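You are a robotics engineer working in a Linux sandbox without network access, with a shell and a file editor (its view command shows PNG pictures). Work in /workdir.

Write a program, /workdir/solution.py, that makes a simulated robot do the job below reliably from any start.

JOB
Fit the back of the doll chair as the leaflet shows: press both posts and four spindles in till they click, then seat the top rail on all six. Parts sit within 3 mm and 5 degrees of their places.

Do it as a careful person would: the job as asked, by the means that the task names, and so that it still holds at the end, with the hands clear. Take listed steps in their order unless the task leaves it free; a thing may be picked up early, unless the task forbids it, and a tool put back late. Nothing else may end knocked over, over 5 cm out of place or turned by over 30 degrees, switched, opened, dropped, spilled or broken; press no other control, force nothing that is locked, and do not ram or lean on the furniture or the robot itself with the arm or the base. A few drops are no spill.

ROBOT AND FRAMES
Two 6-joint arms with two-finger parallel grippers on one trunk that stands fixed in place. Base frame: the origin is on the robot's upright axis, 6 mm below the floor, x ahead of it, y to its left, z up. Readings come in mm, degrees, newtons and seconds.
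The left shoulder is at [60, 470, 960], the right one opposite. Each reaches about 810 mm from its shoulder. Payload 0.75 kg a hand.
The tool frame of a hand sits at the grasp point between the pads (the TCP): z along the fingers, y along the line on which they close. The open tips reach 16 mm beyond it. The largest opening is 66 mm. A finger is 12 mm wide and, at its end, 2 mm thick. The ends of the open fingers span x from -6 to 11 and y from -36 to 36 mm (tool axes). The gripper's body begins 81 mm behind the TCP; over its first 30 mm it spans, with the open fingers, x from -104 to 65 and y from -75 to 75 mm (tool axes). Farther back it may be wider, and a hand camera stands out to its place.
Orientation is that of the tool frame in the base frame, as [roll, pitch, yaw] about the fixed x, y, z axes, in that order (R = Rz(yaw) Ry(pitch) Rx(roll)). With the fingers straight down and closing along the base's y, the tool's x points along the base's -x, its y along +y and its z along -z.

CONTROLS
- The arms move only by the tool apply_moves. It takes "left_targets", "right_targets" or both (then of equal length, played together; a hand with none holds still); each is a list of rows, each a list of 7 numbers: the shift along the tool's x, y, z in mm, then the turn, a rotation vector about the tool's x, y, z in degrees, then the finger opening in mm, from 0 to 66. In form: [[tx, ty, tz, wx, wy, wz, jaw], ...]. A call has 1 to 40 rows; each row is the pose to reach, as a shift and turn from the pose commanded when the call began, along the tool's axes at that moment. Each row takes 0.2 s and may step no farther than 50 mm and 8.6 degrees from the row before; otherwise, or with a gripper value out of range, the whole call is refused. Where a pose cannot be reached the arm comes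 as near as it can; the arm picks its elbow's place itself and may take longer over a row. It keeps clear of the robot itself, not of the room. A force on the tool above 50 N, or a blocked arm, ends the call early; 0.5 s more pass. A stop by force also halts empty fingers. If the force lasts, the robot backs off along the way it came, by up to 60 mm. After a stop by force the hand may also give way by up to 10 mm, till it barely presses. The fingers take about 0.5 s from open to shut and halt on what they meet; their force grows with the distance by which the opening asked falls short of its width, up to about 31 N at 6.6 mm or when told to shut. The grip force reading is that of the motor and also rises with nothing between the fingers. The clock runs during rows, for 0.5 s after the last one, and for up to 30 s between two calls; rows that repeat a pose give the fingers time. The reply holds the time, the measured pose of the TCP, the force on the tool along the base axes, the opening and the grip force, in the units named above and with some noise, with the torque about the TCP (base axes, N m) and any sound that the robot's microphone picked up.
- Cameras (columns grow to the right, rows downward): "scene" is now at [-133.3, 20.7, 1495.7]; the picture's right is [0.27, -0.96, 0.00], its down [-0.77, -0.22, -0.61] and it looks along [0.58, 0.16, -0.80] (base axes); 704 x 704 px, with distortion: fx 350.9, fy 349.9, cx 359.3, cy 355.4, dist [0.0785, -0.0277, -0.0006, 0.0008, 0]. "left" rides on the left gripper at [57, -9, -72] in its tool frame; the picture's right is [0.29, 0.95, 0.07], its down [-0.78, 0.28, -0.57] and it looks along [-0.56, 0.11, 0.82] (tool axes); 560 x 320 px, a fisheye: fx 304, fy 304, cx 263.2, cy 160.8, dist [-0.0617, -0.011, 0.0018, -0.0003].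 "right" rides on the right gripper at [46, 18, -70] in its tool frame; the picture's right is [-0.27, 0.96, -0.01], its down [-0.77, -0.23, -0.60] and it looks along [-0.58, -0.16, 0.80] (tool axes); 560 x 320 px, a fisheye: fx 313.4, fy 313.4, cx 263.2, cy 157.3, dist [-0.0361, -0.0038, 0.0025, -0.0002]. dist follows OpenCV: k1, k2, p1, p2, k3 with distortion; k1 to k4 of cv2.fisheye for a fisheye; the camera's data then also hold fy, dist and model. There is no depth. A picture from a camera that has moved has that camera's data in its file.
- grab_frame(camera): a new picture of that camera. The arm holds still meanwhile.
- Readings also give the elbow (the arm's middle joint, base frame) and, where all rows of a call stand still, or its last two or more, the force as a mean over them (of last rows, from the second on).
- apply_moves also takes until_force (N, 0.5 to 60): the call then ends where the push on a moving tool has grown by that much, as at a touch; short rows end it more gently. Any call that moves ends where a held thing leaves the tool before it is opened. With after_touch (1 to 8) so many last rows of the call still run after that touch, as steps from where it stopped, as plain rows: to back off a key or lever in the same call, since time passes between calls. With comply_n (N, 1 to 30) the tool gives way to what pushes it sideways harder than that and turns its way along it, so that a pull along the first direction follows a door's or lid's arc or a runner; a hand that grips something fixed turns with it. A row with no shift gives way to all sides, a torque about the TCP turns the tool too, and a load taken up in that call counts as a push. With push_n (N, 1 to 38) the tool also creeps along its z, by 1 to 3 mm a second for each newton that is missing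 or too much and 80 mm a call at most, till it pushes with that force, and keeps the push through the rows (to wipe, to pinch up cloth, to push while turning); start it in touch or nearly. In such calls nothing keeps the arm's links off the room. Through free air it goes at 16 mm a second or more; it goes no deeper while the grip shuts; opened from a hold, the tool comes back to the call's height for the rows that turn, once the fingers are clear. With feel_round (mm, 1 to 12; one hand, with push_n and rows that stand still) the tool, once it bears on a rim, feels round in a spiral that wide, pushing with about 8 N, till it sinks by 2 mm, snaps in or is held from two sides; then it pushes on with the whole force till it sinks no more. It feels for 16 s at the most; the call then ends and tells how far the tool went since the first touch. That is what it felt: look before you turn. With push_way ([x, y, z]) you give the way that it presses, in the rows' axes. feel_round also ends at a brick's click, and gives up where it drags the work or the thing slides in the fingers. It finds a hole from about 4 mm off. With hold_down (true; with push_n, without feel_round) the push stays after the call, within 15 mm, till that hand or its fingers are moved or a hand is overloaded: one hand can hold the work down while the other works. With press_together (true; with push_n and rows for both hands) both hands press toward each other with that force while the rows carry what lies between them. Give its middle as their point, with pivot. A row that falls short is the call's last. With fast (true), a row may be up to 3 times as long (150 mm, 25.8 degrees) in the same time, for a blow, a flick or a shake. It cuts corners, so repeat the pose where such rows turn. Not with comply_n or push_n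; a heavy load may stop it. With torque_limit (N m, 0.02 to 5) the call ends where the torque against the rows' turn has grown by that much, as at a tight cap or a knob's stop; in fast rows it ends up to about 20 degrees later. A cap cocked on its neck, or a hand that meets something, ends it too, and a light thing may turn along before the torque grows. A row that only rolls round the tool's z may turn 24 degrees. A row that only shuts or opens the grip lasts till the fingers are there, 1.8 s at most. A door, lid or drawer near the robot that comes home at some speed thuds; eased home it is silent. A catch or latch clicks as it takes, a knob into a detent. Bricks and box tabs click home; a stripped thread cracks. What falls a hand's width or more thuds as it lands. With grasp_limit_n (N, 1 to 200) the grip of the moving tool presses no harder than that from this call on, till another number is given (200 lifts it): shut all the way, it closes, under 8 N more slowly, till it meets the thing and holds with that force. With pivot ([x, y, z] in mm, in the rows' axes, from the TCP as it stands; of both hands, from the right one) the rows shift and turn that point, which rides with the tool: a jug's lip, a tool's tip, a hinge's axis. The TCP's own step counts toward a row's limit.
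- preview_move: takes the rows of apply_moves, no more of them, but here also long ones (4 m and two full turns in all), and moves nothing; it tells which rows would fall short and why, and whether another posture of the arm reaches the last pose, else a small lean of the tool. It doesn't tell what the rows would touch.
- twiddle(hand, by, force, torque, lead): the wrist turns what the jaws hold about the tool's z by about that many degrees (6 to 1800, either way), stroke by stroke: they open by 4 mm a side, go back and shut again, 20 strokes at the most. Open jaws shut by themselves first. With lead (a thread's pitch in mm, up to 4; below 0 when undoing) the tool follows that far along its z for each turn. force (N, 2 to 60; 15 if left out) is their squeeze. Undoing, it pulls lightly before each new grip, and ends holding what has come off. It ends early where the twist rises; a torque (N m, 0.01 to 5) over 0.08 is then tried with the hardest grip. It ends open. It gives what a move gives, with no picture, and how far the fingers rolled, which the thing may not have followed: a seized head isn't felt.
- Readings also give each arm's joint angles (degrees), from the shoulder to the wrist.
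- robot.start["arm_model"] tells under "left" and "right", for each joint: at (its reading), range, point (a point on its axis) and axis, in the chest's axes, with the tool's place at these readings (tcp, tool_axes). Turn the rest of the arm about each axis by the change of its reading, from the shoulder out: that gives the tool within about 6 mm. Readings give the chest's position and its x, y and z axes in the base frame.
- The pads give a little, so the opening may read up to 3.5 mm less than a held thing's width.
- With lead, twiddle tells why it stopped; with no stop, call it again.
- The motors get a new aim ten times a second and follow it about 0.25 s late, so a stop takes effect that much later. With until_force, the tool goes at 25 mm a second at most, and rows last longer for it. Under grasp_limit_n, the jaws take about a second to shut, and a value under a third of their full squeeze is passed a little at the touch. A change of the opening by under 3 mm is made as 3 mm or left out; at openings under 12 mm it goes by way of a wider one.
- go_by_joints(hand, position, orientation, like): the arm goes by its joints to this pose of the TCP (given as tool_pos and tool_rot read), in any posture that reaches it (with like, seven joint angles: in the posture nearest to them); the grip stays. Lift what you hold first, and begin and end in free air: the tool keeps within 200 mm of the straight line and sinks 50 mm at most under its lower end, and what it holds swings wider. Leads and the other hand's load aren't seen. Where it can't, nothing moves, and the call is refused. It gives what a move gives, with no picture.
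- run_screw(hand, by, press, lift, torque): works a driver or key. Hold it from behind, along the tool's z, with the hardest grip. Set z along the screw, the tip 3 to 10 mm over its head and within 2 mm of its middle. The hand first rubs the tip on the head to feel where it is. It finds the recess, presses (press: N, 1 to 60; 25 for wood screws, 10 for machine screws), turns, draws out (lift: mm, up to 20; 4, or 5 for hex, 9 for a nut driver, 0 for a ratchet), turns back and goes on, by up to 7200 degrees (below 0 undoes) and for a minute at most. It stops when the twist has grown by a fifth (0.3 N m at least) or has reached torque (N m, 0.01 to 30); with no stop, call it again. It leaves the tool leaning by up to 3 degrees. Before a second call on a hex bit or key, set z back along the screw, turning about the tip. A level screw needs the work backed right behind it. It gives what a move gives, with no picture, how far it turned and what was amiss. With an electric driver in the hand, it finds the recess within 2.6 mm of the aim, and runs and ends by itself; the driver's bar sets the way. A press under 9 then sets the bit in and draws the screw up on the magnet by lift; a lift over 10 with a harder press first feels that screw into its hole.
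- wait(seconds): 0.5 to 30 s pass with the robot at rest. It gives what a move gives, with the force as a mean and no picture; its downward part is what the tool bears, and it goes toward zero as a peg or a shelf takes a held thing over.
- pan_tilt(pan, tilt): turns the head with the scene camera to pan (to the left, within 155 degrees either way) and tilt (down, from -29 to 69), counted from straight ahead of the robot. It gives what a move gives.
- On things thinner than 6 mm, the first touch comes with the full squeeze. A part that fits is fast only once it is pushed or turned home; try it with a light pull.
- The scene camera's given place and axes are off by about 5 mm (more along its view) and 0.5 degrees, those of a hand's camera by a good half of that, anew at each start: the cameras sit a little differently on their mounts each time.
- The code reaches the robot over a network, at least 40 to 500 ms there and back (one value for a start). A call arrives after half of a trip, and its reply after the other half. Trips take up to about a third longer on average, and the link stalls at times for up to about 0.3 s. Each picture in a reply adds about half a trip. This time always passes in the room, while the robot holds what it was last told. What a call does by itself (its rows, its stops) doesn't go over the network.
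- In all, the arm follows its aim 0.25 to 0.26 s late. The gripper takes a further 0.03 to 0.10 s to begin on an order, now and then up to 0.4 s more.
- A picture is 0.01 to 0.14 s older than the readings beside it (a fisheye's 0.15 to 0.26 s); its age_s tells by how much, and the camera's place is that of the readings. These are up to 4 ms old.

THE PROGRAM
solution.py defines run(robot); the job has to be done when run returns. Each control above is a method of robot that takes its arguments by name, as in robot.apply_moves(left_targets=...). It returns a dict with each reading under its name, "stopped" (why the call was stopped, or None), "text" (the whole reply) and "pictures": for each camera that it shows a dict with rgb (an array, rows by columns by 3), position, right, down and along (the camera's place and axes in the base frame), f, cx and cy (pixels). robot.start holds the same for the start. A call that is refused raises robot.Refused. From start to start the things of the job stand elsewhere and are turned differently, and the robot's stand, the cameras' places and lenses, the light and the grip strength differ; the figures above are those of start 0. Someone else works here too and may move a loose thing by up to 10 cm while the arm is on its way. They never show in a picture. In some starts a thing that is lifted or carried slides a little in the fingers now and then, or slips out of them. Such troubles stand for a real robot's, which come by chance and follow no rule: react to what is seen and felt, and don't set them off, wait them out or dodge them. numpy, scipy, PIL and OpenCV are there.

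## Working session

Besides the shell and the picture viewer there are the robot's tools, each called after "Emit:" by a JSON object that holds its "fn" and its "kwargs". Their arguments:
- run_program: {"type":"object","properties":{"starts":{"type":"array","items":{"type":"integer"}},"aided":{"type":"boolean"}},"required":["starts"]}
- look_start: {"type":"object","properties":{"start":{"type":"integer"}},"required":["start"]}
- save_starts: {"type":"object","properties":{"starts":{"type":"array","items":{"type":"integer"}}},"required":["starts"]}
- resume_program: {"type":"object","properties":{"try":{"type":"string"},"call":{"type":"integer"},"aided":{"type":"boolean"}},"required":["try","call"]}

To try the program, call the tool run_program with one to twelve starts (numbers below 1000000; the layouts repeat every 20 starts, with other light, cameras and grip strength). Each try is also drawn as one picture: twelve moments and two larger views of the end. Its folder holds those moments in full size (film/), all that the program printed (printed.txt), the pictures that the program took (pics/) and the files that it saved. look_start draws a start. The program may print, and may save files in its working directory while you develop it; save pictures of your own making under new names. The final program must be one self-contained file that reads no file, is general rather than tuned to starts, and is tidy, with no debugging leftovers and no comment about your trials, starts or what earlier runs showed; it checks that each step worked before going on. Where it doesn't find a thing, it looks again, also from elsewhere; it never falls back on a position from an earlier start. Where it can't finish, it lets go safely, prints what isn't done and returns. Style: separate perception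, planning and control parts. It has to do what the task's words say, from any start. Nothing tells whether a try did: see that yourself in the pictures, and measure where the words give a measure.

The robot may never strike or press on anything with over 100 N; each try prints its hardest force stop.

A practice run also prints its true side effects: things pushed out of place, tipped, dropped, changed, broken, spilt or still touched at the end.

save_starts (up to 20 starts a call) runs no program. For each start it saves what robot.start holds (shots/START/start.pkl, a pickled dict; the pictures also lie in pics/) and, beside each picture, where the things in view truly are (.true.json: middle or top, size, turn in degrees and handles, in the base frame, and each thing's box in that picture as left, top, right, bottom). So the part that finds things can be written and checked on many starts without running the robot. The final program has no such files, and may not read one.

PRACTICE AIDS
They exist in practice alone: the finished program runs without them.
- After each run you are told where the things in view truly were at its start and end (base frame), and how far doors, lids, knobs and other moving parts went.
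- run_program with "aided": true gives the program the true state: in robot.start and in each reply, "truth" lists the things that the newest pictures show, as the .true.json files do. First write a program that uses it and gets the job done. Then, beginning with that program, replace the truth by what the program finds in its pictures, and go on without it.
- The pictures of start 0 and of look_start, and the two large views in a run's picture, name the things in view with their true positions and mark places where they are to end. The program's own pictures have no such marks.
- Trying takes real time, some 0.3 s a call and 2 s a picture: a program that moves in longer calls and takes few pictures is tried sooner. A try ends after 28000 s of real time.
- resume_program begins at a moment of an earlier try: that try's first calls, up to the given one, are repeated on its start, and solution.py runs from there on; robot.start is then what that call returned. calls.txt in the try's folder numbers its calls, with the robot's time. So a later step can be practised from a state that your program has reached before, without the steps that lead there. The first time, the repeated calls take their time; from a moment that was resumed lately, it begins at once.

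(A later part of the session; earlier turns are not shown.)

```bash
cd /workdir && cat src/40_fit.py src/50_world.py
```

```text
# ======================================================================================
# Perception, part 2: fitting known shapes to a picture
# ======================================================================================

# margin: how far round a body nothing else is trusted to be in view; holes: (middle, radius) of empty ones.
Body = namedtuple("Body", "name shape margin holes", defaults=(1.5, ()))
Fit = namedtuple("Fit", "state covariance found expected surprise merit")


class Marks:
    """The edge points and holes of the sought bodies that a picture should show at one state.

    Each mark is one row: a pixel, the direction in which it is measured, and how far it moves
    that way for each variable of the state. A hole makes two rows. The last variables are the flaws
    of the picture itself: outlines of each kind may look swollen, and all of it a little warped.
    """

    SPACING, FLAWS = 4, 11

    def __init__(self, picture, bodies, sought, poses, slopes, flaws):
        self.picture, self.bodies, self.poses = picture, bodies, poses
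        self.backs = inverse(poses)
        edges, holes = [np.zeros((0, 10))], [np.zeros((0, 10))]
        for index, body in enumerate(bodies):
            if body.name in sought:
                edges.append(self.edge_rows(index))
                holes += [self.hole_rows(index, *hole) for hole in body.holes]
        self.edge_count = sum(map(len, edges))
        rows = np.vstack(edges + holes)
        points, self.pixels, self.normals = rows[:, :3], rows[:, 3:5], rows[:, 5:7]
        self.kind, self.owner, self.area = rows[:, 7].astype(int), rows[:, 8].astype(int), rows[:, 9]
        points = np.c_[points, np.ones(len(points))]
        seen = np.einsum("nij,nj->ni", poses[self.owner, :3], points)
        gradient = np.stack([((picture.project(seen + 0.01 * axis) - picture.project(seen)) * self.normals)
                             .sum(axis=1) / 0.01 for axis in np.eye(3)], axis=1)
        zoom, is_edge = picture.focal[0] / np.linalg.norm(seen, axis=1), np.arange(len(rows)) < self.edge_count
        swell = np.eye(5)[self.kind] * (is_edge * np.hypot(0.2, 0.1 * zoom))[:, None]
        warp = np.c_[0.002 * (self.pixels - picture.centre), np.full(len(rows), 0.2)]
        flawed = np.c_[swell, warp * self.normals[:, :1], warp * self.normals[:, 1:]]
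        self.pixels = self.pixels + self.normals * (flawed @ flaws)[:, None]
        self.slopes = np.c_[np.einsum("ni,knij,nj->nk", gradient, slopes[:, self.owner, :3], points, optimize=True),
                            flawed]
        self.noise = np.hypot(0.8, 0.35 * zoom)
        self.noise[self.edge_count:] /= 3
        self.worth = np.where(is_edge, 1.0, 5.0)

    def in_view(self, index, points):
        seen = carry(self.poses[index], points)
        free = self.picture.covers(seen)
        for other, (body, back) in enumerate(zip(self.bodies, self.backs)):
            if other != index and free.any():
                free[free] = ~body.shape.hides(back[:3, 3], carry(back, seen[free]), body.margin)
        return free

    def edge_rows(self, index):
        edges = self.bodies[index].shape.edges(self.backs[index][:3, 3])
        free = self.in_view(index, edges.points)
        points, along, outward, kind = (part[free] for part in edges)
        pixels, ahead, outside = (self.picture.project(carry(self.poses[index], points + 0.1 * step))
                                  for step in (0, along, outward))
        normals = unit((ahead - pixels)[:, ::-1] * [1, -1])
        normals *= np.sign((normals * (outside - pixels)).sum(axis=1, keepdims=True))
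        spacing = self.SPACING if self.picture.fisheye else 2
        _, kept = np.unique(np.c_[pixels // spacing, normals.round()], axis=0, return_index=True)
        return np.c_[points, pixels, normals, kind, np.full(len(kind), index), np.zeros(len(kind))][kept]

    def hole_rows(self, index, middle, radius):
        rim = middle + radius * np.array([(*cos_sin(angle), 0) for angle in range(0, 360, 20)])
        if unit(self.backs[index][:3, 3] - middle)[2] < 0.12 or not self.in_view(index, rim).all():
            return np.zeros((0, 10))
        m = cv2.moments(self.picture.project(carry(self.poses[index], rim)).astype(np.float32))
        return np.array([(*middle, m["m10"] / m["m00"], m["m01"] / m["m00"], *normal, 0, index, m["m00"])
                         for normal in np.eye(2)])

    def search(self, reach):
        """Collects, for each mark, the best few places in the picture where it may truly be."""
        count = self.edge_count
        score, exact = self.picture.edge_candidates(self.pixels[:count], self.normals[:count],
                                                    self.kind[:count], reach)
        best = np.argsort(-score, axis=1)[:, :2 + reach // 8]
        self.scores = np.take_along_axis(score, best, 1).astype(np.float32)
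        self.offsets = np.take_along_axis(exact, best, 1).astype(np.float32)
        spots = np.vstack([self.picture.dark_spots, (-1e3, -1e3, 1)])
        self.spot_offsets = spots[:, :2] - self.pixels[count:, None]
        ratio = (spots[:, 2] + 12) / (self.area[count:, None] + 12)
        self.spot_scores = (ratio > 0.6) & (ratio < 2.0)

    def match(self, moved, blur):
        """For rows of supposed shifts of the marks: the matching offsets, and how good each match is."""
        count = self.edge_count
        fits = self.scores * np.exp(-0.5 * ((self.offsets - moved[:, :count, None].astype(np.float32)) / blur) ** 2)
        offsets = self.offsets[np.arange(count), fits.argmax(axis=2)]
        holes = np.repeat(moved[:, count:].reshape(len(moved), -1, 2), 2, axis=1)
        misses = np.linalg.norm(self.spot_offsets - holes[:, :, None], axis=3)
        spot_fits = self.spot_scores * np.exp(-0.5 * (misses / blur) ** 2)
        spots = self.spot_offsets[np.arange(holes.shape[1]), spot_fits.argmax(axis=2)]
        return (np.c_[offsets, (spots * self.normals[count:]).sum(axis=2)],
                np.c_[fits.max(axis=2), spot_fits.max(axis=2)])


class ShapeFitter:
    """Finds the state at which the sought bodies lie on their outlines in a picture.

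    poses_at(state) gives each body's pose in the camera's frame. The state is searched in units of
    its own uncertainty, from many first guesses, and the best result is a Kalman update.
    """

    def __init__(self, picture, bodies, poses_at):
        self.picture, self.bodies, self.poses_at = picture, bodies, poses_at

    def marks(self, deviation):
        return Marks(self.picture, self.bodies, self.sought,
                     self.poses_at(self.state + self.root @ deviation), self.slopes, deviation[-Marks.FLAWS:])

    def prepare(self, sought, state, covariance):
        """Finds the few directions of the state that move the sought bodies, and gives their marks."""
        values, vectors = np.linalg.eigh(covariance)
        root = (vectors * np.sqrt(np.abs(values)))[:, values > 1e-12]
        poses = self.poses_at(state)
        slopes = np.array([(self.poses_at(state + 1e-3 * column) - poses) / 1e-3 for column in root.T])
        chosen = [body.name in sought for body in self.bodies]
        basis, weights, _ = np.linalg.svd(slopes[:, chosen].reshape(len(slopes), -1), full_matrices=False)
        basis = basis[:, weights > 1e-5]
        self.sought, self.state = sought, state
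        self.root, self.slopes = np.pad(root @ basis, ((0, 0), (0, Marks.FLAWS))), np.tensordot(basis.T, slopes, 1)
        return self.marks(np.zeros(self.root.shape[1]))

    def narrowed(self, covariance, information):
        return covariance - self.root @ (np.eye(len(information)) - inverse(information)) @ self.root.T

    def foresee(self, sought, state, covariance):
        """The covariance that a good fit would leave."""
        marks = self.prepare(sought, state, covariance)
        information = (0.7 / marks.noise ** 2 * marks.slopes.T) @ marks.slopes
        return self.narrowed(covariance, information + np.eye(len(information)))

    def fit(self, sought, state, covariance):
        """The fit, or None if too little of the sought bodies is in view."""
        marks = self.prepare(sought, state, covariance)
        if marks.edge_count < 12:
            return None
        results = [self.refine(guess, covariance) for guess in self.first_guesses(marks)]
        return max(filter(None, results), key=lambda fit: fit.merit, default=None)

    def first_guesses(self, marks):
        spread = np.percentile(np.linalg.norm(marks.slopes, axis=1), 90)
        marks.search(int(np.clip(3 * spread + 4, 6, 70)))
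        size = marks.slopes.shape[1]
        guesses = np.random.default_rng(0).normal(size=(int(np.clip(25 * spread, 12, 300)), size)) * 1.2
        guesses[0] = 0
        for blur in np.geomspace(np.clip(0.7 * spread, 2.0, 12.0), 1.8, 7):
            offsets, fits = marks.match(guesses @ marks.slopes.T, blur)
            weighted = (fits * marks.worth / (2 * blur) ** 2)[:, None] * marks.slopes.T
            guesses = np.linalg.solve(weighted @ marks.slopes + np.eye(size), weighted @ offsets[..., None])[..., 0]
        moved = guesses @ marks.slopes.T
        merit = marks.match(moved, 1.8)[1] @ marks.worth - (guesses ** 2).sum(axis=1)
        chosen = []
        for k in np.argsort(-merit):
            if len(chosen) < 4 and all(np.abs(moved[k] - moved[other]).max() > 5 for other in chosen):
                chosen.append(k)
        return guesses[chosen]

    def refine(self, deviation, covariance):
        identity = np.eye(len(deviation))
        for blurs in ((4.0, 3.0, 2.5), (2.5, 2.0, 1.5), (1.2, 1.0, 1.0)):
            marks = self.marks(deviation)
            if marks.edge_count < 12:
                return None
            marks.search(int(3 * blurs[0]))
            step = np.zeros_like(deviation)
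            for blur in blurs:
                (offsets,), (fits,) = marks.match((marks.slopes @ step)[None], blur)
                weighted = fits / marks.noise ** 2 * marks.slopes.T
                information = weighted @ marks.slopes + identity
                step = np.linalg.solve(information, weighted @ offsets - deviation)
            deviation = deviation + step
        surprise = deviation @ deviation
        names = [body.name for body in self.bodies]
        found, expected = (dict(zip(names, np.bincount(marks.owner, share * marks.worth, len(names))))
                           for share in (fits > 0.3, 1.0))
        return Fit(self.state + self.root @ deviation, self.narrowed(covariance, information),
                   found, expected, surprise, (fits - 0.25) @ marks.worth - surprise)


# ======================================================================================
# Perception, part 3: one Kalman filter over the kit, the cameras and the arms' errors
# ======================================================================================


class Part:
    """A part of the kit.

    place: the one it is in, if any; leeway: how far it may have moved unseen;
    measured: whether its pose is known well enough for a grasp.
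    """

    def __init__(self, name, shape):
        self.name, self.shape = name, shape
        self.place, self.leeway, self.measured, self.fitted = None, None, False, False

    @property
    def mates(self):
        """The points of the part that have to meet their counterparts."""
        return np.array([(0, POST_Y, 0), (0, -POST_Y, 0)] if self.shape is RAIL else [(0, 0, -TENON)])

    @property
    def middle(self):
        return UP * (ARCH[0, 1] if self.shape is RAIL else STICK) / 2


class World:
    """A tree of frames, each with an uncertain twist against its parent; pictures narrow them down."""

    JOINT_OFFSETS = (0.8, 0.8, 1.0, 2.5, 1.8, 2.5)
    PLAY = np.array([0.6, 0.6, 0.6, 0.25, 0.25, 0.25])

    def __init__(self, arms, pictures):
        self.arms, self.parts = arms, []
        self.gains = {camera: white_balance(data["rgb"]) for camera, data in pictures.items()}
        self.pictures = {camera: Picture(data, self.gains[camera]) for camera, data in pictures.items()}
        self.state, self.covariance = np.zeros(0), np.zeros((0, 0))
        self.slots, self.links = {}, {}
        self.postures = {side: arm.q for side, arm in arms.items()}
        self.link("scene camera", None, self.pictures["scene"].told_pose, (4, 4, 9, 0.4, 0.4, 0.4))
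        for side, arm in arms.items():
            self.link(side + " base", None, np.eye(4), (2.5, 2.5, 2.5, 0.3, 0.3, 0.3),
                      about=shift(*arm.kinematics.shoulder))
            self.renew(side + " joints", self.JOINT_OFFSETS)
            self.link(side, side + " joints", np.eye(4), self.PLAY)
            self.link(side + " camera", side, inverse(arm.tool) @ self.pictures[side].told_pose,
                      (1.6, 1.6, 4.0, 0.2, 0.2, 0.2))

    def renew(self, name, spread):
        """Forgets all that is known about a group of variables."""
        if name not in self.slots:
            self.slots = {**self.slots, name: len(self.state) + np.arange(len(spread))}
            self.state = np.pad(self.state, (0, len(spread)))
            self.covariance = np.pad(self.covariance, (0, len(spread)))
        self.loosen(name, spread, keep=0.0)

    def loosen(self, name, spread, keep=1.0):
        """Allows for a change of unknown direction in a group of variables."""
        factors, noise = np.ones_like(self.state), np.zeros_like(self.state)
        factors[self.slots[name]], noise[self.slots[name]] = keep, spread
        self.state = self.state * factors
        self.covariance = self.covariance * np.outer(factors, factors) + np.diag(noise ** 2)

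    def loosen_along(self, name, change):
        """Allows for about this change, forward or back, in a group of variables."""
        way = np.zeros_like(self.state)
        way[self.slots[name]] = change
        self.covariance = self.covariance + np.outer(way, way)

    def link(self, name, parent, rest, spread, about=None):
        """Puts a frame at rest in its parent; spread holds along and about the axes of about."""
        about = rest if about is None else about
        self.links = {**self.links, name: (parent, about, inverse(about) @ rest)}
        self.renew(name, spread)

    def put(self, part, parent, rest, spread, about=None):
        self.link(part.name, parent, rest, spread, about)
        if part not in self.parts:
            self.parts = self.parts + [part]

    def put_in_hand(self, part, side):
        self.put(part, side, self.relative(part.name, side), (0.8, 1.0, 0.8, 1.0, 1.0, 1.0), about=shift(*PINCH))
        part.place, part.leeway = None, (5, 0.5, 5, 3, 10, 3)

    def put_in_place(self, part, place, pose, height_spread=0.3):
        play = 2.0 if place in RESTS else 0.25
        self.put(part, "board" if place in STANDS else "chair", pose, (play, play, height_spread, 0.3, 0.3, play))
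        part.place, part.leeway, part.measured = place, (1 + 4 * play, 1 + 4 * play, 4, 3, 3, 4 * play), True

    def lose(self, part):
        self.parts = [other for other in self.parts if other is not part]
        part.place, part.measured, part.fitted = None, False, False

    def free_places(self, shape, places):
        taken = [part.place for part in self.parts]
        return [place for place in places if place.shape is shape and place not in taken]

    def fixed_parts(self):
        """The parts that ride with the board."""
        return [part for part in self.parts if part.fitted or part.place in STANDS]

    def move_arm(self, side, q):
        """The play of an arm is known the less, the farther it goes from where it was seen."""
        keep = np.exp(-np.linalg.norm(q - self.postures[side]) / 80)
        self.loosen(side, self.PLAY * np.sqrt(1 - keep ** 2), keep)
        self.postures = {**self.postures, side: q}

    def shake(self, side, amount):
        """Allows for a held part's having slid between the fingers."""
        if part := self.held_by(side):
            self.loosen(part.name, amount * np.array([0.4, 0.1, 0.4, 0.3, 1.0, 0.3]))

    def held_by(self, side):
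        return next((part for part in self.parts if self.links[part.name][0] == side), None)

    def pose(self, name, state=None, known=None):
        state = self.state if state is None else state
        known = {None: np.eye(4)} if known is None else known
        if name not in known:
            values = state[self.slots[name]]
            if name in self.links:
                parent, before, after = self.links[name]
                twist = from_twist(values[:6]) @ sized(1 + values[6]) if len(values) > 6 else from_twist(values)
                known[name] = self.pose(parent, state, known) @ before @ twist @ after
            else:
                side = name.split()[0]
                known[name] = (self.pose(side + " base", state, known)
                               @ self.arms[side].kinematics.tool(self.postures[side] + values))
        return known[name]

    def relative(self, name, other, state=None):
        return inverse(self.pose(other, state)) @ self.pose(name, state)

    def slopes(self, name, other, points):
        """How points of one frame move along x and y of another with each variable."""
        here = carry(self.relative(name, other), points)
        moved = [carry(self.relative(name, other, self.state + 1e-4 * step), points)
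                 for step in np.eye(len(self.state))]
        return ((np.array(moved) - here) / 1e-4)[..., :2].transpose(1, 2, 0)

    def doubt(self, slopes, covariance=None):
        """The largest standard deviation of the points with these slopes."""
        covariance = self.covariance if covariance is None else covariance
        return np.sqrt(np.linalg.eigvalsh(slopes @ covariance @ slopes.transpose(0, 2, 1)).max())

    def solids(self):
        """All that a picture may show: a body, the frame that carries it and its pose in that frame."""
        same, solids = np.eye(4), []
        for side, arm in self.arms.items():
            solids += [(Body(side + " fingers", finger), side, shift(y=sign * arm.gap / 2))
                       for sign, finger in FINGERS.items()]
            solids += [(Body(side + " hand", block, 2.0), side, same) for block in HAND_BLOCKS]
            solids += [(Body(side + " hand", HAND_CAMERA, 3.0), side + " camera", same),
                       (Body(side + " hand", FOREARM, 10.0), None, arm.kinematics.frames(self.postures[side])[1])]
        if "board" in self.links:
            holes = [(hole.pose[:3, 3], shape.tenon_radius + 0.2)
                     for shape in (POST, SPINDLE) for hole in self.free_places(shape, HOLES)]
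            solids += [(Body("seat", SEAT, 0.3, holes), "chair", same), (Body("legs", LEGS, 0.0), "chair", same)]
            solids += [(Body("stand", block, 0.3), "board", same) for block in STAND_BLOCKS]
            solids += [(Body(part.name, part.shape, 1.0), part.name, same) for part in self.parts]
        return solids

    def fitter(self, camera):
        """A fitter for the camera's latest picture."""
        bodies, frames, places = zip(*(solid for solid in self.solids() if solid[0].name != camera + " hand"))
        places = np.array(places)

        def poses_at(state):
            known = {None: np.eye(4)}
            return (inverse(self.pose(camera + " camera", state, known))
                    @ np.array([self.pose(frame, state, known) for frame in frames]) @ places)

        return ShapeFitter(self.pictures[camera], bodies, poses_at)

    def take_picture(self, camera, data):
        self.pictures[camera] = Picture(data, self.gains[camera])
        if camera == "scene":
            self.links = {**self.links, "scene camera": (None, self.pictures[camera].told_pose, np.eye(4))}

    def match(self, camera, sought, movable=None, leeway=None):
        """Fits the sought bodies, also supposing that the frame movable has moved by about leeway.

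        Takes in the better fit and gives it; gives False if the bodies aren't there, None if they are out of view.
        """
        fitter = self.fitter(camera)
        fit = fitter.fit(sought, self.state, self.covariance)
        if fit is None or sum(fit.expected.values()) < 25:
            return None
        if movable and (fit.merit < 0.55 * sum(fit.expected.values()) or fit.surprise > 5):
            moved = copy.copy(self)
            moved.loosen(movable, leeway)
            other = fitter.fit(sought, moved.state, moved.covariance)
            if other and other.merit > fit.merit + 4 + 0.05 * abs(fit.merit):
                fit = other
        if sum(fit.found.values()) < 0.47 * sum(fit.expected.values()) + 6 or fit.surprise > 40:
            return False
        self.state, self.covariance = fit.state, fit.covariance
        return fit

    def match_kit(self, camera, leave_out=None):
        """Fits the seat and the parts that ride with it."""
        names = {part.name for part in self.fixed_parts() if part is not leave_out}
        return self.match(camera, names | {"seat"}, "board", (8, 8, 0, 0, 0, 2, 0))

    def match_part(self, camera, part):
        return self.match(camera, {part.name}, part.name, part.leeway)
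```

```bash
cd /workdir && cat src/55_search.py src/70_arm.py
```

```text
# ======================================================================================
# Perception, part 4: finding things whose places aren't known
# ======================================================================================


class Search:
    """Slides silhouettes over a picture to get first guesses, and lets the fitter choose among them."""

    TILE, BORDER = 64, 300

    def __init__(self, world, camera):
        self.world, self.camera, self.picture = world, camera, world.pictures[camera]
        self.eye, self.board = world.pose(camera + " camera"), world.pose("board")
        self.size = sized(np.linalg.norm(self.board[:3, 0]))

    def on_level(self, pixel, height):
        """The point at this height that the pixel shows, or None."""
        ray = self.eye[:3, :3] @ self.picture.rays([pixel])[0]
        far = (height - self.eye[2, 3]) / min(ray[2], -1e-6)
        return self.eye[:3, 3] + ray * far if 120 < far < 1400 else None

    def outlines(self, clouds, pose):
        view = inverse(self.eye) @ pose
        return [cv2.convexHull(self.picture.project(carry(view, cloud)).astype(np.float32))[:, 0] for cloud in clouds]

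    @staticmethod
    def drawn(outlines, corner, size):
        mask = np.zeros(size[::-1], np.uint8)
        for outline in outlines:
            cv2.fillConvexPoly(mask, np.round((outline - corner) * 8).astype(np.int32), 1, shift=3)
        return mask

    def slide(self, padded, outlines, reach):
        """Shifts a silhouette by up to reach pixels till the likeness is high inside it and low round it.

        Gives the difference between the two, and the shift.
        """
        corners = np.vstack(outlines).astype(int)
        low, high = corners.min(axis=0) - 5, corners.max(axis=0) + 6
        (left, top), (right, bottom) = low + self.BORDER - reach, high + self.BORDER + reach
        if min(left, top, padded.shape[1] - right, padded.shape[0] - bottom) < 0:
            return 0.0, np.zeros(2)
        mask = self.drawn(outlines, low, high - low)
        ring = cv2.dilate(mask, np.ones((9, 9), np.uint8)) - mask
        template = (mask / mask.sum() - ring / ring.sum()).astype(np.float32)
        _, score, _, best = cv2.minMaxLoc(cv2.matchTemplate(padded[top:bottom, left:right], template, cv2.TM_CCORR))
        return score, np.subtract(best, reach)

    def sweep(self, likeness, clouds, lies, plausible=lambda point, margin: True):
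        """Scores and poses for the clouds. lies: pairs of a height and a turn; the level place is searched for."""
        half, padded, found = self.TILE // 2, np.pad(likeness.astype(np.float32), self.BORDER), []
        for column, row in itertools.product(*(range(half, size + half, self.TILE) for size in self.picture.size)):
            if (likeness[row - half:row + half, column - half:column + half] > 0.6).sum() < 20:
                continue
            anchors = {height: self.on_level((column, row), height) for height in dict(lies)}
            anchors = {height: at for height, at in anchors.items() if at is not None and plausible(at, 110)}
            for height, turn in lies:
                if height in anchors:
                    score, moved = self.slide(padded, self.outlines(clouds, shift(*anchors[height]) @ turn), half)
                    anchor = self.on_level(moved + (column, row), height) if score > 0.25 else None
                    if anchor is not None and plausible(anchor, 15):
                        found.append((score, shift(*anchor) @ turn))
        return found

    @staticmethod
    def best_of(found):
        found = sorted(found, key=lambda entry: -entry[0])
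        return [guess for score, guess in found[:6] if score > max(0.25, 0.8 * found[0][0])]

    def choose(self, trials, sought):
        """Fits each supposed world and takes over the best one. Gives its number, or None."""
        fits = {number: fit for number, trial in enumerate(trials) if (fit := trial.match(self.camera, sought))}
        best = max(fits, key=lambda number: fits[number].merit, default=None)
        if best is not None:
            vars(self.world).update(vars(trials[best]))
        return best

    def find_kit(self, known_height):
        """Finds the board by the seat and the parts that ride with it. Tells whether it did."""
        world, parts = self.world, self.world.fixed_parts()
        clouds = [SEAT.corners] + [carry(world.relative(part.name, "board"), part.shape.wire(40))
                                   for part in parts if part.shape.kind == PAINT]
        heights = [self.board[2, 3]] if known_height else range(740, 1000, 25)
        lies = [(height, turn_z(yaw) @ self.size) for height in heights for yaw in range(-48, 49, 6)]
        trials = []
        for pose in self.best_of(self.sweep(self.picture.likeness(PAINT), clouds, lies)):
            trials.append(copy.copy(world))
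            trials[-1].link("board", None, pose, (5, 5, 0.5, 0, 0, 3, 0.002))
            if not known_height:
                trials[-1].loosen_along("board", (*50 * unit(carry(inverse(pose), self.eye[:3, 3])), 0, 0, 0, 0))
        found = self.choose(trials, {part.name for part in parts} | {"seat"}) is not None
        if found and not known_height:  # one picture can't tell a larger kit from a nearer one
            world.loosen_along("board", 0.02 * np.r_[-carry(inverse(world.pose("board")), self.eye[:3, 3]), 0, 0, 0, 1])
        return found

    def unexplained(self, part):
        """The likeness of the picture to the part, damped where other known things are."""
        world, likeness = self.world, self.picture.likeness(part.shape.kind)
        outlines = [self.outlines([body.shape.wire(40)], world.pose(frame) @ place)[0]
                    for body, frame, place in world.solids()
                    if body.name != part.name and body.shape.kind == part.shape.kind]
        known = cv2.dilate(self.drawn(outlines, 0, self.picture.size), np.ones((3, 3), np.uint8))
        return np.where(known, 0.4 * likeness, likeness)

    def find_part(self, part, near, radius):
        """Finds a part in one of its places, or lying about within radius of near. Tells whether it did."""
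        world, likeness, clouds = self.world, self.unexplained(part), [part.shape.wire(40)]
        back = inverse(self.board)

        def plausible(point, margin):
            point, level = carry(back, [point]), carry(back, point)[2]
            under = [block for block in SUPPORTS if abs(block.corners[:, 2].max() - level) < 1]
            return (np.linalg.norm((point - carry(back, near))[0, :2]) < radius + margin
                    and min(block.distance(point) for block in under) < margin
                    and min(BOARD.distance(point + UP), LEAFLET_SPACE.distance(point + 30 * UP)) > -margin)

        lies = [(carry(self.board, level * UP)[2], turn_z(yaw) @ self.size @ lie)
                for level in (0, STAND_Z, BOARD_Z, TABLE_Z) for lie in LIES[part.shape] for yaw in range(0, 180, 6)]
        found = [(score, (back @ pose, None)) for score, pose in self.sweep(likeness, clouds, lies, plausible)]
        padded = np.pad(likeness.astype(np.float32), self.BORDER)
        found += [(self.slide(padded, self.outlines(clouds, self.board @ place.pose), 2)[0], (place.pose, place))
                  for place in world.free_places(part.shape, STANDS + HOLES + [CREST])]
        guesses = self.best_of(found)
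        if part.shape is not RAIL:  # a silhouette hardly tells a stick's ends apart
            swap = inverse(LIES[part.shape][0]) @ turn_z(180) @ LIES[part.shape][0]
            guesses += [(pose @ swap, None) for pose, place in guesses if place is None]
        trials = [copy.copy(world) for _ in guesses]
        for trial, (pose, place) in zip(trials, guesses):
            trial.put(part, "board", pose, (0.5, 0.5, 2, 1, 1, 0) if place else (5, 5, 0.3, 0.3, 0.3, 4),
                      about=shift(*carry(pose, part.middle)))
        best = self.choose(trials, {part.name})
        if best is not None:
            part.place, part.leeway, part.measured = guesses[best][1], (8, 8, 6, 6, 6, 6), False
        return best is not None

    def find_held(self, part):
        """Finds a part that has slid or swung far between the fingers of this camera's hand. Tells whether it did."""
        pose, trials = self.world.relative(part.name, self.camera), []
        lengthwise = unit(pose[:3, 1 if part.shape is RAIL else 2])
        for swing, slid in itertools.product(range(-75, 76, 25), range(-45, 46, 15)):
            guess = shift(*PINCH) @ turn_y(swing) @ shift(*(slid * lengthwise - PINCH)) @ pose
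            trials.append(copy.copy(self.world))
            trials[-1].put(part, self.camera, guess, part.leeway, about=shift(*PINCH))
        return self.choose(trials, {part.name}) is not None


def set_out_kit(world):
    """Enters the chair and the sticks in their stands, and gives all parts. Board and rail remain to be found."""
    world.link("board", None, np.eye(4), np.zeros(7))
    world.link("chair", "board", np.eye(4), (0.4, 0.4, 0, 0, 0, 0.15), about=shift(z=BOARD_Z))
    for number, stand in enumerate(STANDS):
        part = Part(f"post {number + 1}" if stand.shape is POST else f"spindle {number - 1}", stand.shape)
        world.put_in_place(part, stand, stand.pose, 0.15)
    return world.parts + [Part("top rail", RAIL)]


# ======================================================================================
# Control, part 1: one arm
# ======================================================================================


class Trouble(Exception):
    """A step didn't go as planned."""


class Arm:
    """Drives an arm by its joints and makes up for the lag of its soft, sticky joints."""

    GIVE = np.array([0.1, 0.31, 0.13, 0.0, 0.0, 0.0])  # degrees for each N m

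    def __init__(self, side, start, call):
        self.side, self.call, self.kinematics = side, call, Kinematics(side)
        self.read(start)
        self.command, self.jaw, self.command_known = self.q, min(self.gap, 66.0), False
        self.lag = np.array([(0, 0.2), (0, 1.1), (0.3, 0.6), (0, 0.3), (0.25, 0.35), (0, 0.3)])
        self.lag_covariance = np.array([np.eye(2) * s ** 2 for s in (0.1, 0.5, 0.3, 0.1, 0.2, 0.1)])

    def read(self, reply):
        side = self.side
        self.tool = shift(*reply[side + "_tool_pos"])
        self.tool[:3, :3] = Rotation.from_euler("xyz", reply[side + "_tool_rot"], degrees=True).as_matrix()
        coarse, fine = np.delete(reply[side + "_joint angles"], 2), self.kinematics.joints(self.tool)
        self.q = coarse if fine is None or np.abs(fine - coarse).max() > 3 else fine
        self.gap = reply[side + "_finger_gap"]
        self.force = np.array(reply.get(side + "_mean force", reply[side + "_contact_force"]))

    def jump(self, q):
        """Goes to a posture by the robot's own means, which also makes the commanded pose known."""
        tool = self.kinematics.tool(q)
        reply = self.call("go_by_joints", hand=self.side, position=tool[:3, 3].tolist(),
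                          orientation=Rotation.from_matrix(tool[:3, :3]).as_euler("xyz", degrees=True).tolist(),
                          like=np.insert(q, 2, 0).tolist())
        self.finish(reply, q)
        self.command_known = True

    def finish(self, reply, command):
        self.command = command
        if reply["stopped"]:
            self.command, self.command_known = self.q - self.droop(self.q), False
            raise Trouble(reply["stopped"])

    def play(self, commands):
        """Commands a row for each posture."""
        for first in range(0, len(commands), 40):
            chunk = commands[first:first + 40]
            back = inverse(self.kinematics.tool(self.command))
            rows = [to_twist(back @ self.kinematics.tool(q)).tolist() + [float(self.jaw)] for q in chunk]
            self.finish(self.call("apply_moves", **{self.side + "_targets": rows}), chunk[-1])

    def steps(self, start, goal):
        """Postures up to goal that are each within one row of the one before."""
        step = to_twist(inverse(self.kinematics.tool(start)) @ self.kinematics.tool(goal))
        if np.linalg.norm(step[:3]) < 48 and np.linalg.norm(step[3:]) < 7.5 and np.abs(goal - start).max() < 14:
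            return [goal]
        return self.steps(start, (start + goal) / 2) + self.steps((start + goal) / 2, goal)

    def droop(self, q):
        """How far the joints would rest from their command if they had no friction."""
        return self.lag[:, 0] + (0, 1.0 + 0.018 * q[1], 0, 0, 0, 0)

    def follow(self, path, touching=False):
        """Passes through the postures, each commanded ahead by the lag that is to be expected there."""
        start, last, lag, commands = self.q, self.q, self.q - self.command, [self.command]
        for q in path:
            middle, friction = self.droop(q), self.lag[:, 1]
            way = np.clip(np.clip((middle - lag) / friction, -1, 1) + (q - last) / 0.06, -1, 1)
            lag, last = middle - way * friction, q
            commands += self.steps(commands[-1], q - lag)
        self.play(commands[1:] + commands[-1:])
        if not touching:
            self.learn_lag(way, np.abs(self.q - start).max())

    def learn_lag(self, way, travel):
        """A small Kalman filter for each joint's droop and friction."""
        self.lag_covariance[:, 0, 0] += np.array([0.02, 0.06, 0.05, 0.03, 0.05, 0.03]) ** 2 * (0.5 + travel / 3)
        for joint in np.flatnonzero(np.abs(way) == 1):
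            slope, covariance = np.array([1, -way[joint]]), self.lag_covariance[joint]
            noise = (0.12, 0.12, 0.15, 0.5, 0.2, 0.5)[joint]
            gain = covariance @ slope / (slope @ covariance @ slope + noise ** 2)
            miss = (self.q - self.command - self.droop(self.q))[joint] + way[joint] * self.lag[joint, 1]
            self.lag[joint] += gain * np.clip(miss, -1, 1)
            covariance -= np.outer(gain, slope @ covariance)
        self.lag_covariance[:, 1, 1] += 0.02 ** 2
        self.lag[:, 1] = np.clip(self.lag[:, 1], 0.05, 3.0)

    def glide(self, postures, pace, touching=False):
        """Moves through the postures at pace degrees a row, easing in and out."""
        postures = np.array([self.q, *postures])
        weights = (1, 1, 0.8, 0.35, 0.6, 0.35)
        along = np.r_[0, np.cumsum(np.abs(np.diff(postures, axis=0) * weights).max(axis=1) + 1e-6)]
        ease = np.cumsum(np.minimum(0.2 * 2.0 ** np.arange(500), pace))
        ease = ease[ease < along[-1] / 2]
        stations = np.r_[ease, along[-1] / 2, along[-1] - ease[::-1], along[-1]]
        self.follow(np.array([np.interp(stations, along, column) for column in postures.T]).T, touching)

    def sink(self, depth):
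        """Lowers the tool by the shoulder alone, so that the other joints' friction can't spoil the aim."""
        rise = self.kinematics.jacobian(self.q, self.tool[:3, 3])[2, 1]
        self.glide([self.q - (0, depth / rise, 0, 0, 0, 0)], 0.25, touching=True)

    def lean(self, change, push):
        """Presses down with about push newtons while the joints turn by change; with neither, it relaxes."""
        lag = self.droop(self.q) - np.clip(change / 0.1, -1, 1) * self.lag[:, 1]
        torques = -push * np.degrees(self.kinematics.jacobian(self.q, self.tool[:3, 3])[2]) / 1000
        commands = self.steps(self.command, self.q + change - lag + self.GIVE * torques)
        self.play(commands + commands[-1:] * 2)

    def relax(self):
        self.lean(np.zeros(6), 0.0)

    def grip(self, jaw):
        self.jaw = min(jaw, 66.0)
        self.play([self.command] * 2)
```

```bash
cd /workdir && cat src/60_plan.py
```

```text
# ======================================================================================
# Planning, part 1: reach, clearance and routes
# ======================================================================================


class Bundle:
    """Several solids, each as points on it and as the planes round it."""

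    def __init__(self, solids):
        clouds = [carry(pose, self.wire(shape)) for shape, pose in solids]
        planes = [shape.planes @ inverse(pose) for shape, pose in solids]
        self.points = np.vstack([np.vstack(clouds).T, np.ones(sum(map(len, clouds)))]).astype(np.float32)
        self.planes = np.vstack(planes)
        self.point_starts = np.cumsum([0, *map(len, clouds)])[:-1]
        self.plane_ends = np.cumsum([*map(len, planes)])[:-1]

    @staticmethod
    @lru_cache(maxsize=None)
    def wire(shape):
        return shape.wire(max(12.0, np.ptp(shape.wire(1e3), axis=0).max() / 10))

    def distances(self, other, pose):
        """From each of these solids to each point of the other bundle, which stands at pose."""
        heights = (self.planes @ pose).astype(np.float32) @ other.points
        return np.array([part.max(axis=0) for part in np.split(heights, self.plane_ends)])

    def gaps(self, other, pose):
        """From each of these solids to the other bundle."""
        mine = np.minimum.reduceat(other.distances(self, inverse(pose)).min(axis=0), self.point_starts)
        return np.minimum(mine, self.distances(other, pose).min(axis=1))


@lru_cache(maxsize=None)
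def finger_pair(gap):
    return Bundle([(finger, shift(y=sign * gap / 2)) for sign, finger in FINGERS.items()])


def strain(q):
    """How ill a posture suits fine work: near full stretch, a straight wrist or a joint's end."""
    return (3 * ramp(-q[2], -55, -22) ** 2 + 3 * ramp(-q[4], -28, -5) ** 2 + 2 * ramp(q[2], 140, 166) ** 2
            + ramp(np.abs(q[[3, 5]]).max(), 80, 168) ** 2 + 3 * ramp(q[1], 58, 68.5) ** 2)


class Room:
    """One arm as it is now known, and what it has to keep clear of."""

    FREE = 22.0
    SWEEP = np.array([12.0, 12.0, 8.0, 3.0, 5.0, 2.0])

    def __init__(self, world, side, leave_out=(), extra=()):
        self.side, self.kinematics = side, world.arms[side].kinematics
        self.base, self.play = world.pose(side + " base"), world.relative(side, side + " joints")
        self.offsets = world.state[world.slots[side + " joints"]]
        self.body = Bundle([(block, np.eye(4)) for block in HAND_BLOCKS]
                           + [(HAND_CAMERA, world.relative(side + " camera", side))])
        self.forearm = Bundle([(FOREARM, np.eye(4))])
        self.gap, held = round(world.arms[side].gap), world.held_by(side)
        self.load = held and Bundle([(held.shape, world.relative(held.name, side))])
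        leave_out = {*leave_out, side + " hand", side + " fingers", held and held.name}
        solids = [(body.name, body.shape, world.pose(frame) @ place) for body, frame, place in world.solids()]
        solids += [("table", block, world.pose("board")) for block in (BOARD, TABLE, LEAFLET_SPACE)]
        solids += [("robot", block, np.eye(4)) for block in ROBOT_BLOCKS]
        solids = [solid for solid in solids if solid[0] not in leave_out] + list(extra)
        self.names = [solid[0] for solid in solids]
        self.obstacles = Bundle([solid[1:] for solid in solids])

    def tool(self, q):
        """The true pose of the tool at these joint readings."""
        return self.base @ self.kinematics.tool(q + self.offsets) @ self.play

    def joints(self, tool):
        """The joint readings at which the tool truly has this pose, or None."""
        q = self.kinematics.joints(inverse(self.base) @ tool @ inverse(self.play))
        return q - self.offsets if q is not None and self.kinematics.allows(q - self.offsets) else None

    def line(self, start, goal, spacing=5.0):
        """The postures along a straight move of the tool, as far as it can be reached."""
        step, postures = to_twist(inverse(start) @ goal), []
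        count = int(max(np.linalg.norm(step[:3]) / spacing, np.linalg.norm(step[3:]) / 3)) + 1
        for share in np.arange(1, count + 1) / count:
            q = self.joints(start @ from_twist(step * share))
            if q is None:
                break
            postures.append(q)
        return postures

    def gaps(self, q, gap):
        """From each obstacle to the fingers, and to the rest of the arm less a margin."""
        tool, elbow = self.tool(q), self.base @ self.kinematics.frames(q + self.offsets)[1]
        return np.array([self.obstacles.gaps(finger_pair(gap), tool),
                         np.minimum(self.obstacles.gaps(self.body, tool) - 6,
                                    self.obstacles.gaps(self.forearm, elbow) - 12)])

    def clearance(self, q):
        least = self.gaps(q, self.gap).min()
        return min(least, self.obstacles.gaps(self.load, self.tool(q)).min()) if self.load else least

    def visit(self, tools, gap, spare=1.0):
        """What it costs to work through these tool poses: the strain and a risk for each obstacle, or None."""
        postures = []
        for tool in tools:
            postures.append(self.joints(tool))
            if postures[-1] is None or not self.kinematics.allows(postures[-1], spare * Kinematics.SPARE):
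                return None
        if np.ptp(postures, axis=0).max() > 70:
            return None
        gaps = np.min([self.gaps(q, gap) for q in postures], axis=0)
        risk = np.where(gaps < -0.5, np.inf, 6 * np.exp(-np.abs(gaps) / 3) + np.exp(-np.abs(gaps) / 12))
        return np.mean([strain(q) for q in postures]) + strain(postures[0]), risk.sum(axis=0)

    def is_free(self, start, goal, tight):
        """Whether the joints can go straight; near the tight (posture, clearance) ends less room will do."""
        length, gone = np.abs(goal - start) @ self.SWEEP + 1e-6, 0.0
        while gone < length:
            q = start + (goal - start) * gone / length
            place = self.tool(q)[:3, 3]
            need = min(self.FREE, *(room - 2 + 0.15 * np.linalg.norm(place - end) for end, room in tight))
            spare = self.clearance(q) - need
            if spare < 0:
                return False
            gone += max(12.0, 1.5 * spare)
        return True

    def route(self, start, goal):
        """A short free way through the joints' space, as the postures after start, or None."""
        tight = [(self.tool(q)[:3, 3], self.clearance(q)) for q in (start, goal)]
        nodes = [start, goal]
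        for q in (start, goal):
            nodes += [self.joints(shift(z=up) @ self.tool(q) @ shift(z=-back))
                      for up, back in ((40, 0), (110, 0), (0, 60), (60, 60), (140, 70))]
        nodes += [start + (goal - start) * share + np.array([0, -rise, fold, 0, 0, 0])
                  for share in (0, 0.3, 0.7, 1) for rise, fold in ((12, 0), (28, 0), (25, 22), (45, 22))]
        nodes = np.array(nodes[:2] + [q for q in nodes[2:] if q is not None and self.kinematics.allows(q)])
        lengths = np.linalg.norm((nodes[:, None] - nodes) * self.SWEEP, axis=2) + 60
        checked = set()
        while True:
            _, before = dijkstra(lengths, indices=0, return_predecessors=True)
            if before[1] < 0:
                return None
            way = [1]
            while way[0] != 0:
                way.insert(0, before[way[0]])
            for a, b in zip(way, way[1:]):
                if (a, b) not in checked and not self.is_free(nodes[a], nodes[b], tight):
                    lengths[a, b] = lengths[b, a] = np.inf
                    break
                checked.add((a, b))
            else:
                return list(nodes[way[1:]])


# ======================================================================================
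# Planning, part 2: grasps, their order, and where the other hand watches from
# ======================================================================================

SIDES = ("left", "right")
OTHER = {"left": "right", "right": "left"}
OPEN_GAP = {POST: 38, SPINDLE: 36, RAIL: 46}
TENON_GAP, EDGEWISE_GAP = 20, 58
LIFT = 38.0

# grasp: the pose of the point PINCH between the fingers in the part's frame; place: where the part is to go.
Step = namedtuple("Step", "cost part side grasp place")


def tool_for(part_pose, grasp):
    return rigid(part_pose @ grasp) @ shift(*-PINCH)


def opening(part, grasp):
    """How far the fingers are opened on their way to a grasp."""
    if part.shape is not RAIL and part.place not in STANDS:
        return TENON_GAP if part.place in HOLES else OPEN_GAP[part.shape] - 10
    return EDGEWISE_GAP if abs(grasp[2, 1]) > 0.5 else OPEN_GAP[part.shape]


def taking(tool):
    """The tool's poses for picking a part up: at it, before it, and lifted."""
    return [tool, shift(z=15) @ tool @ shift(z=-55), shift(z=LIFT) @ tool]


def fitting(tool, shape):
    """The tool's poses for fitting a part: home, before it with the part, and drawn back without."""
    back = -unit(tool[:3, 2] * [1, 1, 0])
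    before = shift(*(15 * back + 40 * UP)) if shape is RAIL else shift(*(60 * back + (TENON + 22) * UP))
    return [tool, before @ tool, tool @ shift(z=-55)]


def placing(tool, place):
    """The tool's poses for bringing a part to any place: there, before it with the part, and drawn back without."""
    there, before, lifted = taking(tool)
    return fitting(tool, place.shape) if place.final else [there, lifted, before]


def on_shoulder(tool, stick, height):
    """The tool, shifted so that its fingers' lower corners are this high over an upright stick's upper shoulder."""
    corner = carry(stick, (0, 0, STICK)) + height * UP + unit(tool[:3, 2] * [1, 1, 0])
    return shift(*(corner - carry(tool, FINGER_CORNER))) @ tool


def fitting_headings(side):
    return np.array([-10, 0, 7, 14, 21, 30, 42, 55]) * (-1 if side == "left" else 1)


def room_to_work(world, side, *leave_out, extra=()):
    """The room of one arm once the other one has made way."""
    return Room(world, side, {OTHER[side] + " hand", OTHER[side] + " fingers", *leave_out}, extra)


def cheapest(steps):
    return min((step for step in steps if step.cost < np.inf), key=lambda step: step.cost, default=None)


class Choices:
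    """Ways to make one visit; what they cost depends on which obstacles are there by then."""

    def __init__(self, room, visits):
        visits = {key: visit for key, visit in visits.items() if visit}
        self.names, self.keys = room.names, list(visits)
        self.strains = np.array([visit[0] for visit in visits.values()])
        self.risks = np.array([visit[1] for visit in visits.values()])

    def best(self, absent=()):
        if not self.keys:
            return np.inf, None
        costs = self.strains + self.risks[:, [name not in absent for name in self.names]].sum(axis=1)
        return costs.min(), self.keys[costs.argmin()]


class StickPlanner:
    """Chooses the next stick, hole, hand and grasp so that the fingers still fit in for the last one."""

    GRIPS = list(itertools.product((56, 72, 83), (22, 30, 38, 46, 56)))

    def __init__(self, world, parts):
        self.world, self.parts, self.shape = world, parts, parts[0].shape
        self.holes = world.free_places(self.shape, HOLES)
        later = [(hole, self.shape, world.pose("chair") @ hole.pose) for hole in self.holes]
        self.rooms = {side: room_to_work(world, side, extra=later) for side in SIDES}
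        for method in ("takings", "fittings", "taking_cost", "fitting_cost", "best_step"):
            setattr(self, method, lru_cache(maxsize=None)(getattr(self, method)))

    @staticmethod
    def grasp(grip, heading):
        return shift(z=grip[0]) @ attitude(heading, grip[1])

    def takings(self, side, grip, part):
        room, pose = self.rooms[side], self.world.pose(part.name)
        toward = bearing(-carry(inverse(pose), room.kinematics.shoulder))
        return Choices(room, {heading: room.visit(taking(tool_for(pose, self.grasp(grip, heading))),
                                                  OPEN_GAP[self.shape])
                              for heading in toward + np.array([-50, -30, -15, 0, 15, 30, 50])})

    def fittings(self, side, grip, hole):
        room, pose = self.rooms[side], self.world.pose("chair") @ hole.pose
        return Choices(room, {heading: room.visit(fitting(tool_for(pose, self.grasp(grip, heading)), self.shape),
                                                  round(2 * self.shape.shaft_radius + 4))
                              for heading in fitting_headings(side)})

    def taking_cost(self, side, grip, part, parts):
        return self.takings(side, grip, part).best({other.name for other in self.parts if other not in parts})

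    def fitting_cost(self, side, grip, hole, holes):
        return self.fittings(side, grip, hole).best(holes | {part.name for part in self.parts})[0]

    def best_step(self, parts, holes):
        """The first step of the cheapest way to put these parts into these holes."""
        best = Step(np.inf if parts else 0.0, None, None, None, None)
        for part, hole in itertools.product(self.parts, self.holes):
            if part not in parts or hole not in holes:
                continue
            rest = min(self.best_step(parts - {part}, holes - {hole}).cost, 100.0 * len(parts))
            for side, grip in itertools.product(SIDES, self.GRIPS):
                cost, heading = self.taking_cost(side, grip, part, parts - {part})
                cost += rest + (grip[0] - 56) / 25 + ((grip[1] - 48) / 22) ** 2
                if cost < best.cost:
                    cost += self.fitting_cost(side, grip, hole, holes)
                if cost < best.cost:
                    best = Step(cost, part, side, self.grasp(grip, heading), hole)
        return best

    def next_step(self):
        return cheapest([self.best_step(frozenset(self.parts), frozenset(self.holes))])


def best_grasp(room, pose, grasps, tools, gap):
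    """The cost of the best of these grasps on a part at pose, and that grasp."""
    cost, index = Choices(room, {index: room.visit(tools(tool_for(pose, grasp)), gap)
                                 for index, grasp in enumerate(grasps) if (pose @ grasp)[2, 2] < 0.1}).best()
    return cost, grasps[index or 0]


def plan_pressing(world, stick):
    """The step that brings a hand to the upper tenon of a stick that stands loose in its hole, or None."""
    pose, steps = world.pose(stick.name), []
    for side in SIDES:
        grasps = [inverse(pose) @ on_shoulder(attitude(heading, dip), pose, 3) @ shift(*PINCH)
                  for heading in bearing(world.pose("chair")[:3, 0]) + fitting_headings(side) for dip in (30, 40, 50)]
        cost, grasp = best_grasp(room_to_work(world, side, stick.name), pose, grasps, taking, TENON_GAP)
        steps.append(Step(cost, stick, side, grasp, stick.place))
    return cheapest(steps)


def rail_holds():
    """Ways to hold the rail, each as how ill it suits the seating and the grasps that are alike to the hand."""
    by_faces = [(along / 8 + ((dip - 55) / 30) ** 2, shift(0, -along, 27 - along / 10) @ attitude(90, dip))
                for dip in range(18, 91, 8) for along in (0, 12, 24, 36)]
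    by_edges = [(np.inf, shift(0, along, 17.5) @ attitude(lean, 0) @ turn_z(roll) @ shift(z=-4))
                for along in (42, -42) for lean in range(-45, 46, 15) for roll in (90, -90)]
    return [(cost, [grasp, turn_z(180) @ grasp]) for cost, grasp in by_faces + by_edges]


def fallen_stick_holds(shape):
    """The same for a stick, with the very tips of the fingers, so that they clear what it lies on."""
    holds = []
    for height, dip, roll in itertools.product((56, 70, 84), range(-50, 51, 10), (0, 180)):
        cosine, sine = cos_sin(abs(dip))
        depth = (shape.shaft_radius - 5 * sine) / cosine
        tips = shift(z=depth + PINCH[2] - FINGER_CORNER[2]) @ turn_z(roll)
        holds.append((height / 25, [shift(z=height) @ attitude(heading, dip) @ tips for heading in range(0, 360, 30)]))
    return holds


def plan_moving(world, part, holds, goals):
    """The step that takes a part straight to a goal, or to a rest from which a better grasp gets it there."""
    rooms = {side: room_to_work(world, side, part.name) for side in SIDES}
    sides, (awkwardness, alikes) = np.repeat(SIDES, len(holds)).tolist(), zip(*holds * len(SIDES))

    def table(pose, tools=taking, gap=None):
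        costs, grasps = zip(*(best_grasp(rooms[side], pose, alike, tools, gap or opening(part, alike[0]))
                              for side, alike in zip(sides, alikes)))
        return np.array(costs), grasps

    take, grasps = table(world.pose(part.name))
    arrivals = [table(world.pose("chair") @ goal.pose, partial(placing, place=goal), 30)[0] + awkwardness
                for goal in goals]
    totals, onward = dict(zip(goals, take + arrivals)), np.min(arrivals, axis=0)
    if take.min() < np.inf and (take + onward).min() > 8:
        for rest in world.free_places(part.shape, RESTS):
            there = table(world.pose("chair") @ rest.pose)[0]
            totals[rest] = take + there + 5.5 + abs(rest.pose[1, 3]) / 30 + (there + onward).min()
    return cheapest(Step(cost, part, side, grasp, place)
                    for place, costs in totals.items() for cost, side, grasp in zip(costs, sides, grasps))


def plan_step(world, parts):
    """What to do next about these parts of one shape, going by where they are now, or None."""
    for part in parts:
        if part.shape is RAIL:
            return plan_moving(world, part, rail_holds(), [CREST])
        if part.place in HOLES:
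            return plan_pressing(world, part)
        if part.place not in STANDS:
            return plan_moving(world, part, fallen_stick_holds(part.shape), world.free_places(part.shape, STANDS))
    return StickPlanner(world, parts).next_step()


def plan_seating(world, side, places):
    """Of these places, the one that best suits the grasp as it has turned out, and the part's pose there."""
    room, part = room_to_work(world, side), world.held_by(side)
    hold = world.relative(side, part.name)
    visits = {}
    for place in places:
        headings = fitting_headings(side) if place.final else np.arange(0, 360, 15)
        for turn in (0, 180) if part.shape is RAIL else headings + 90 - bearing(hold[:3, 1]):
            tool = rigid(world.pose("chair") @ place.pose @ turn_z(turn) @ hold)
            visits[place, turn] = room.visit(placing(tool, place), room.gap, spare=0.5)
    cost, best = Choices(room, visits).best()
    return (best[0], best[0].pose @ turn_z(best[1])) if cost < np.inf else None


def lookouts(world, room, target, distances, least):
    """Free postures from which a hand's camera sees the target between the open fingers."""
    lens = world.relative(room.side + " camera", room.side)[:3, 3]
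    sight, toward = unit(np.array([5.0, 0.0, 17.0]) - lens), bearing(target - room.kinematics.shoulder)
    for heading, dip in itertools.product(toward + np.arange(-72, 73, 18), (32, 44, 58, 74)):
        for distance in distances:
            q = room.joints(shift(*target) @ attitude(heading, dip) @ shift(*-(lens + distance * sight)))
            if q is not None and strain(q) < 3 and room.gaps(q, 66).min() > least:
                yield q
                break


def plan_watch(world, side, part, keep_free):
    """Postures from which the free hand would best measure the mates of a part against the chair, best first.

    keep_free: tool poses that the working hand is yet to take.
    """
    later = [("later", block, tool) for tool in keep_free for block in HAND_BLOCKS]
    room, slopes = Room(world, side, extra=later), world.slopes(part.name, "chair", part.mates)
    target = carry(world.pose(part.name), part.mates.mean(axis=0)) + (-15 if part.shape is RAIL else 25) * UP
    sought = {other.name for other in world.fixed_parts()} | {"seat", part.name}

    def cost(q):
        there = copy.copy(world)
        there.move_arm(side, q)
        left = there.fitter(side).foresee(sought, there.state, there.covariance)
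        return world.doubt(slopes, left) * (1 + 0.05 * strain(q))

    return sorted(lookouts(world, room, target, (160, 185, 215, 250, 300, 360), 18), key=cost)


def plan_peering(world, side, target):
    """Postures from which a hand's camera has a free and easy view of a point from well above, best first."""
    room, lens = Room(world, side), world.relative(side + " camera", side)[:3, 3]
    former = world.pose(side + " camera")[:3, 3] - target

    def cost(q):
        eye, back = carry(room.tool(q), lens), inverse(world.pose("chair"))
        hidden = SEAT.hides(carry(back, eye), carry(back, [target + 12 * UP]), 8)[0]
        return strain(q) + abs(q[3]) / 90 + 3 * hidden + 2 * (angle_between(eye - target, former) < 20)

    return sorted(lookouts(world, room, target, (260, 300, 350), 60), key=cost)
```

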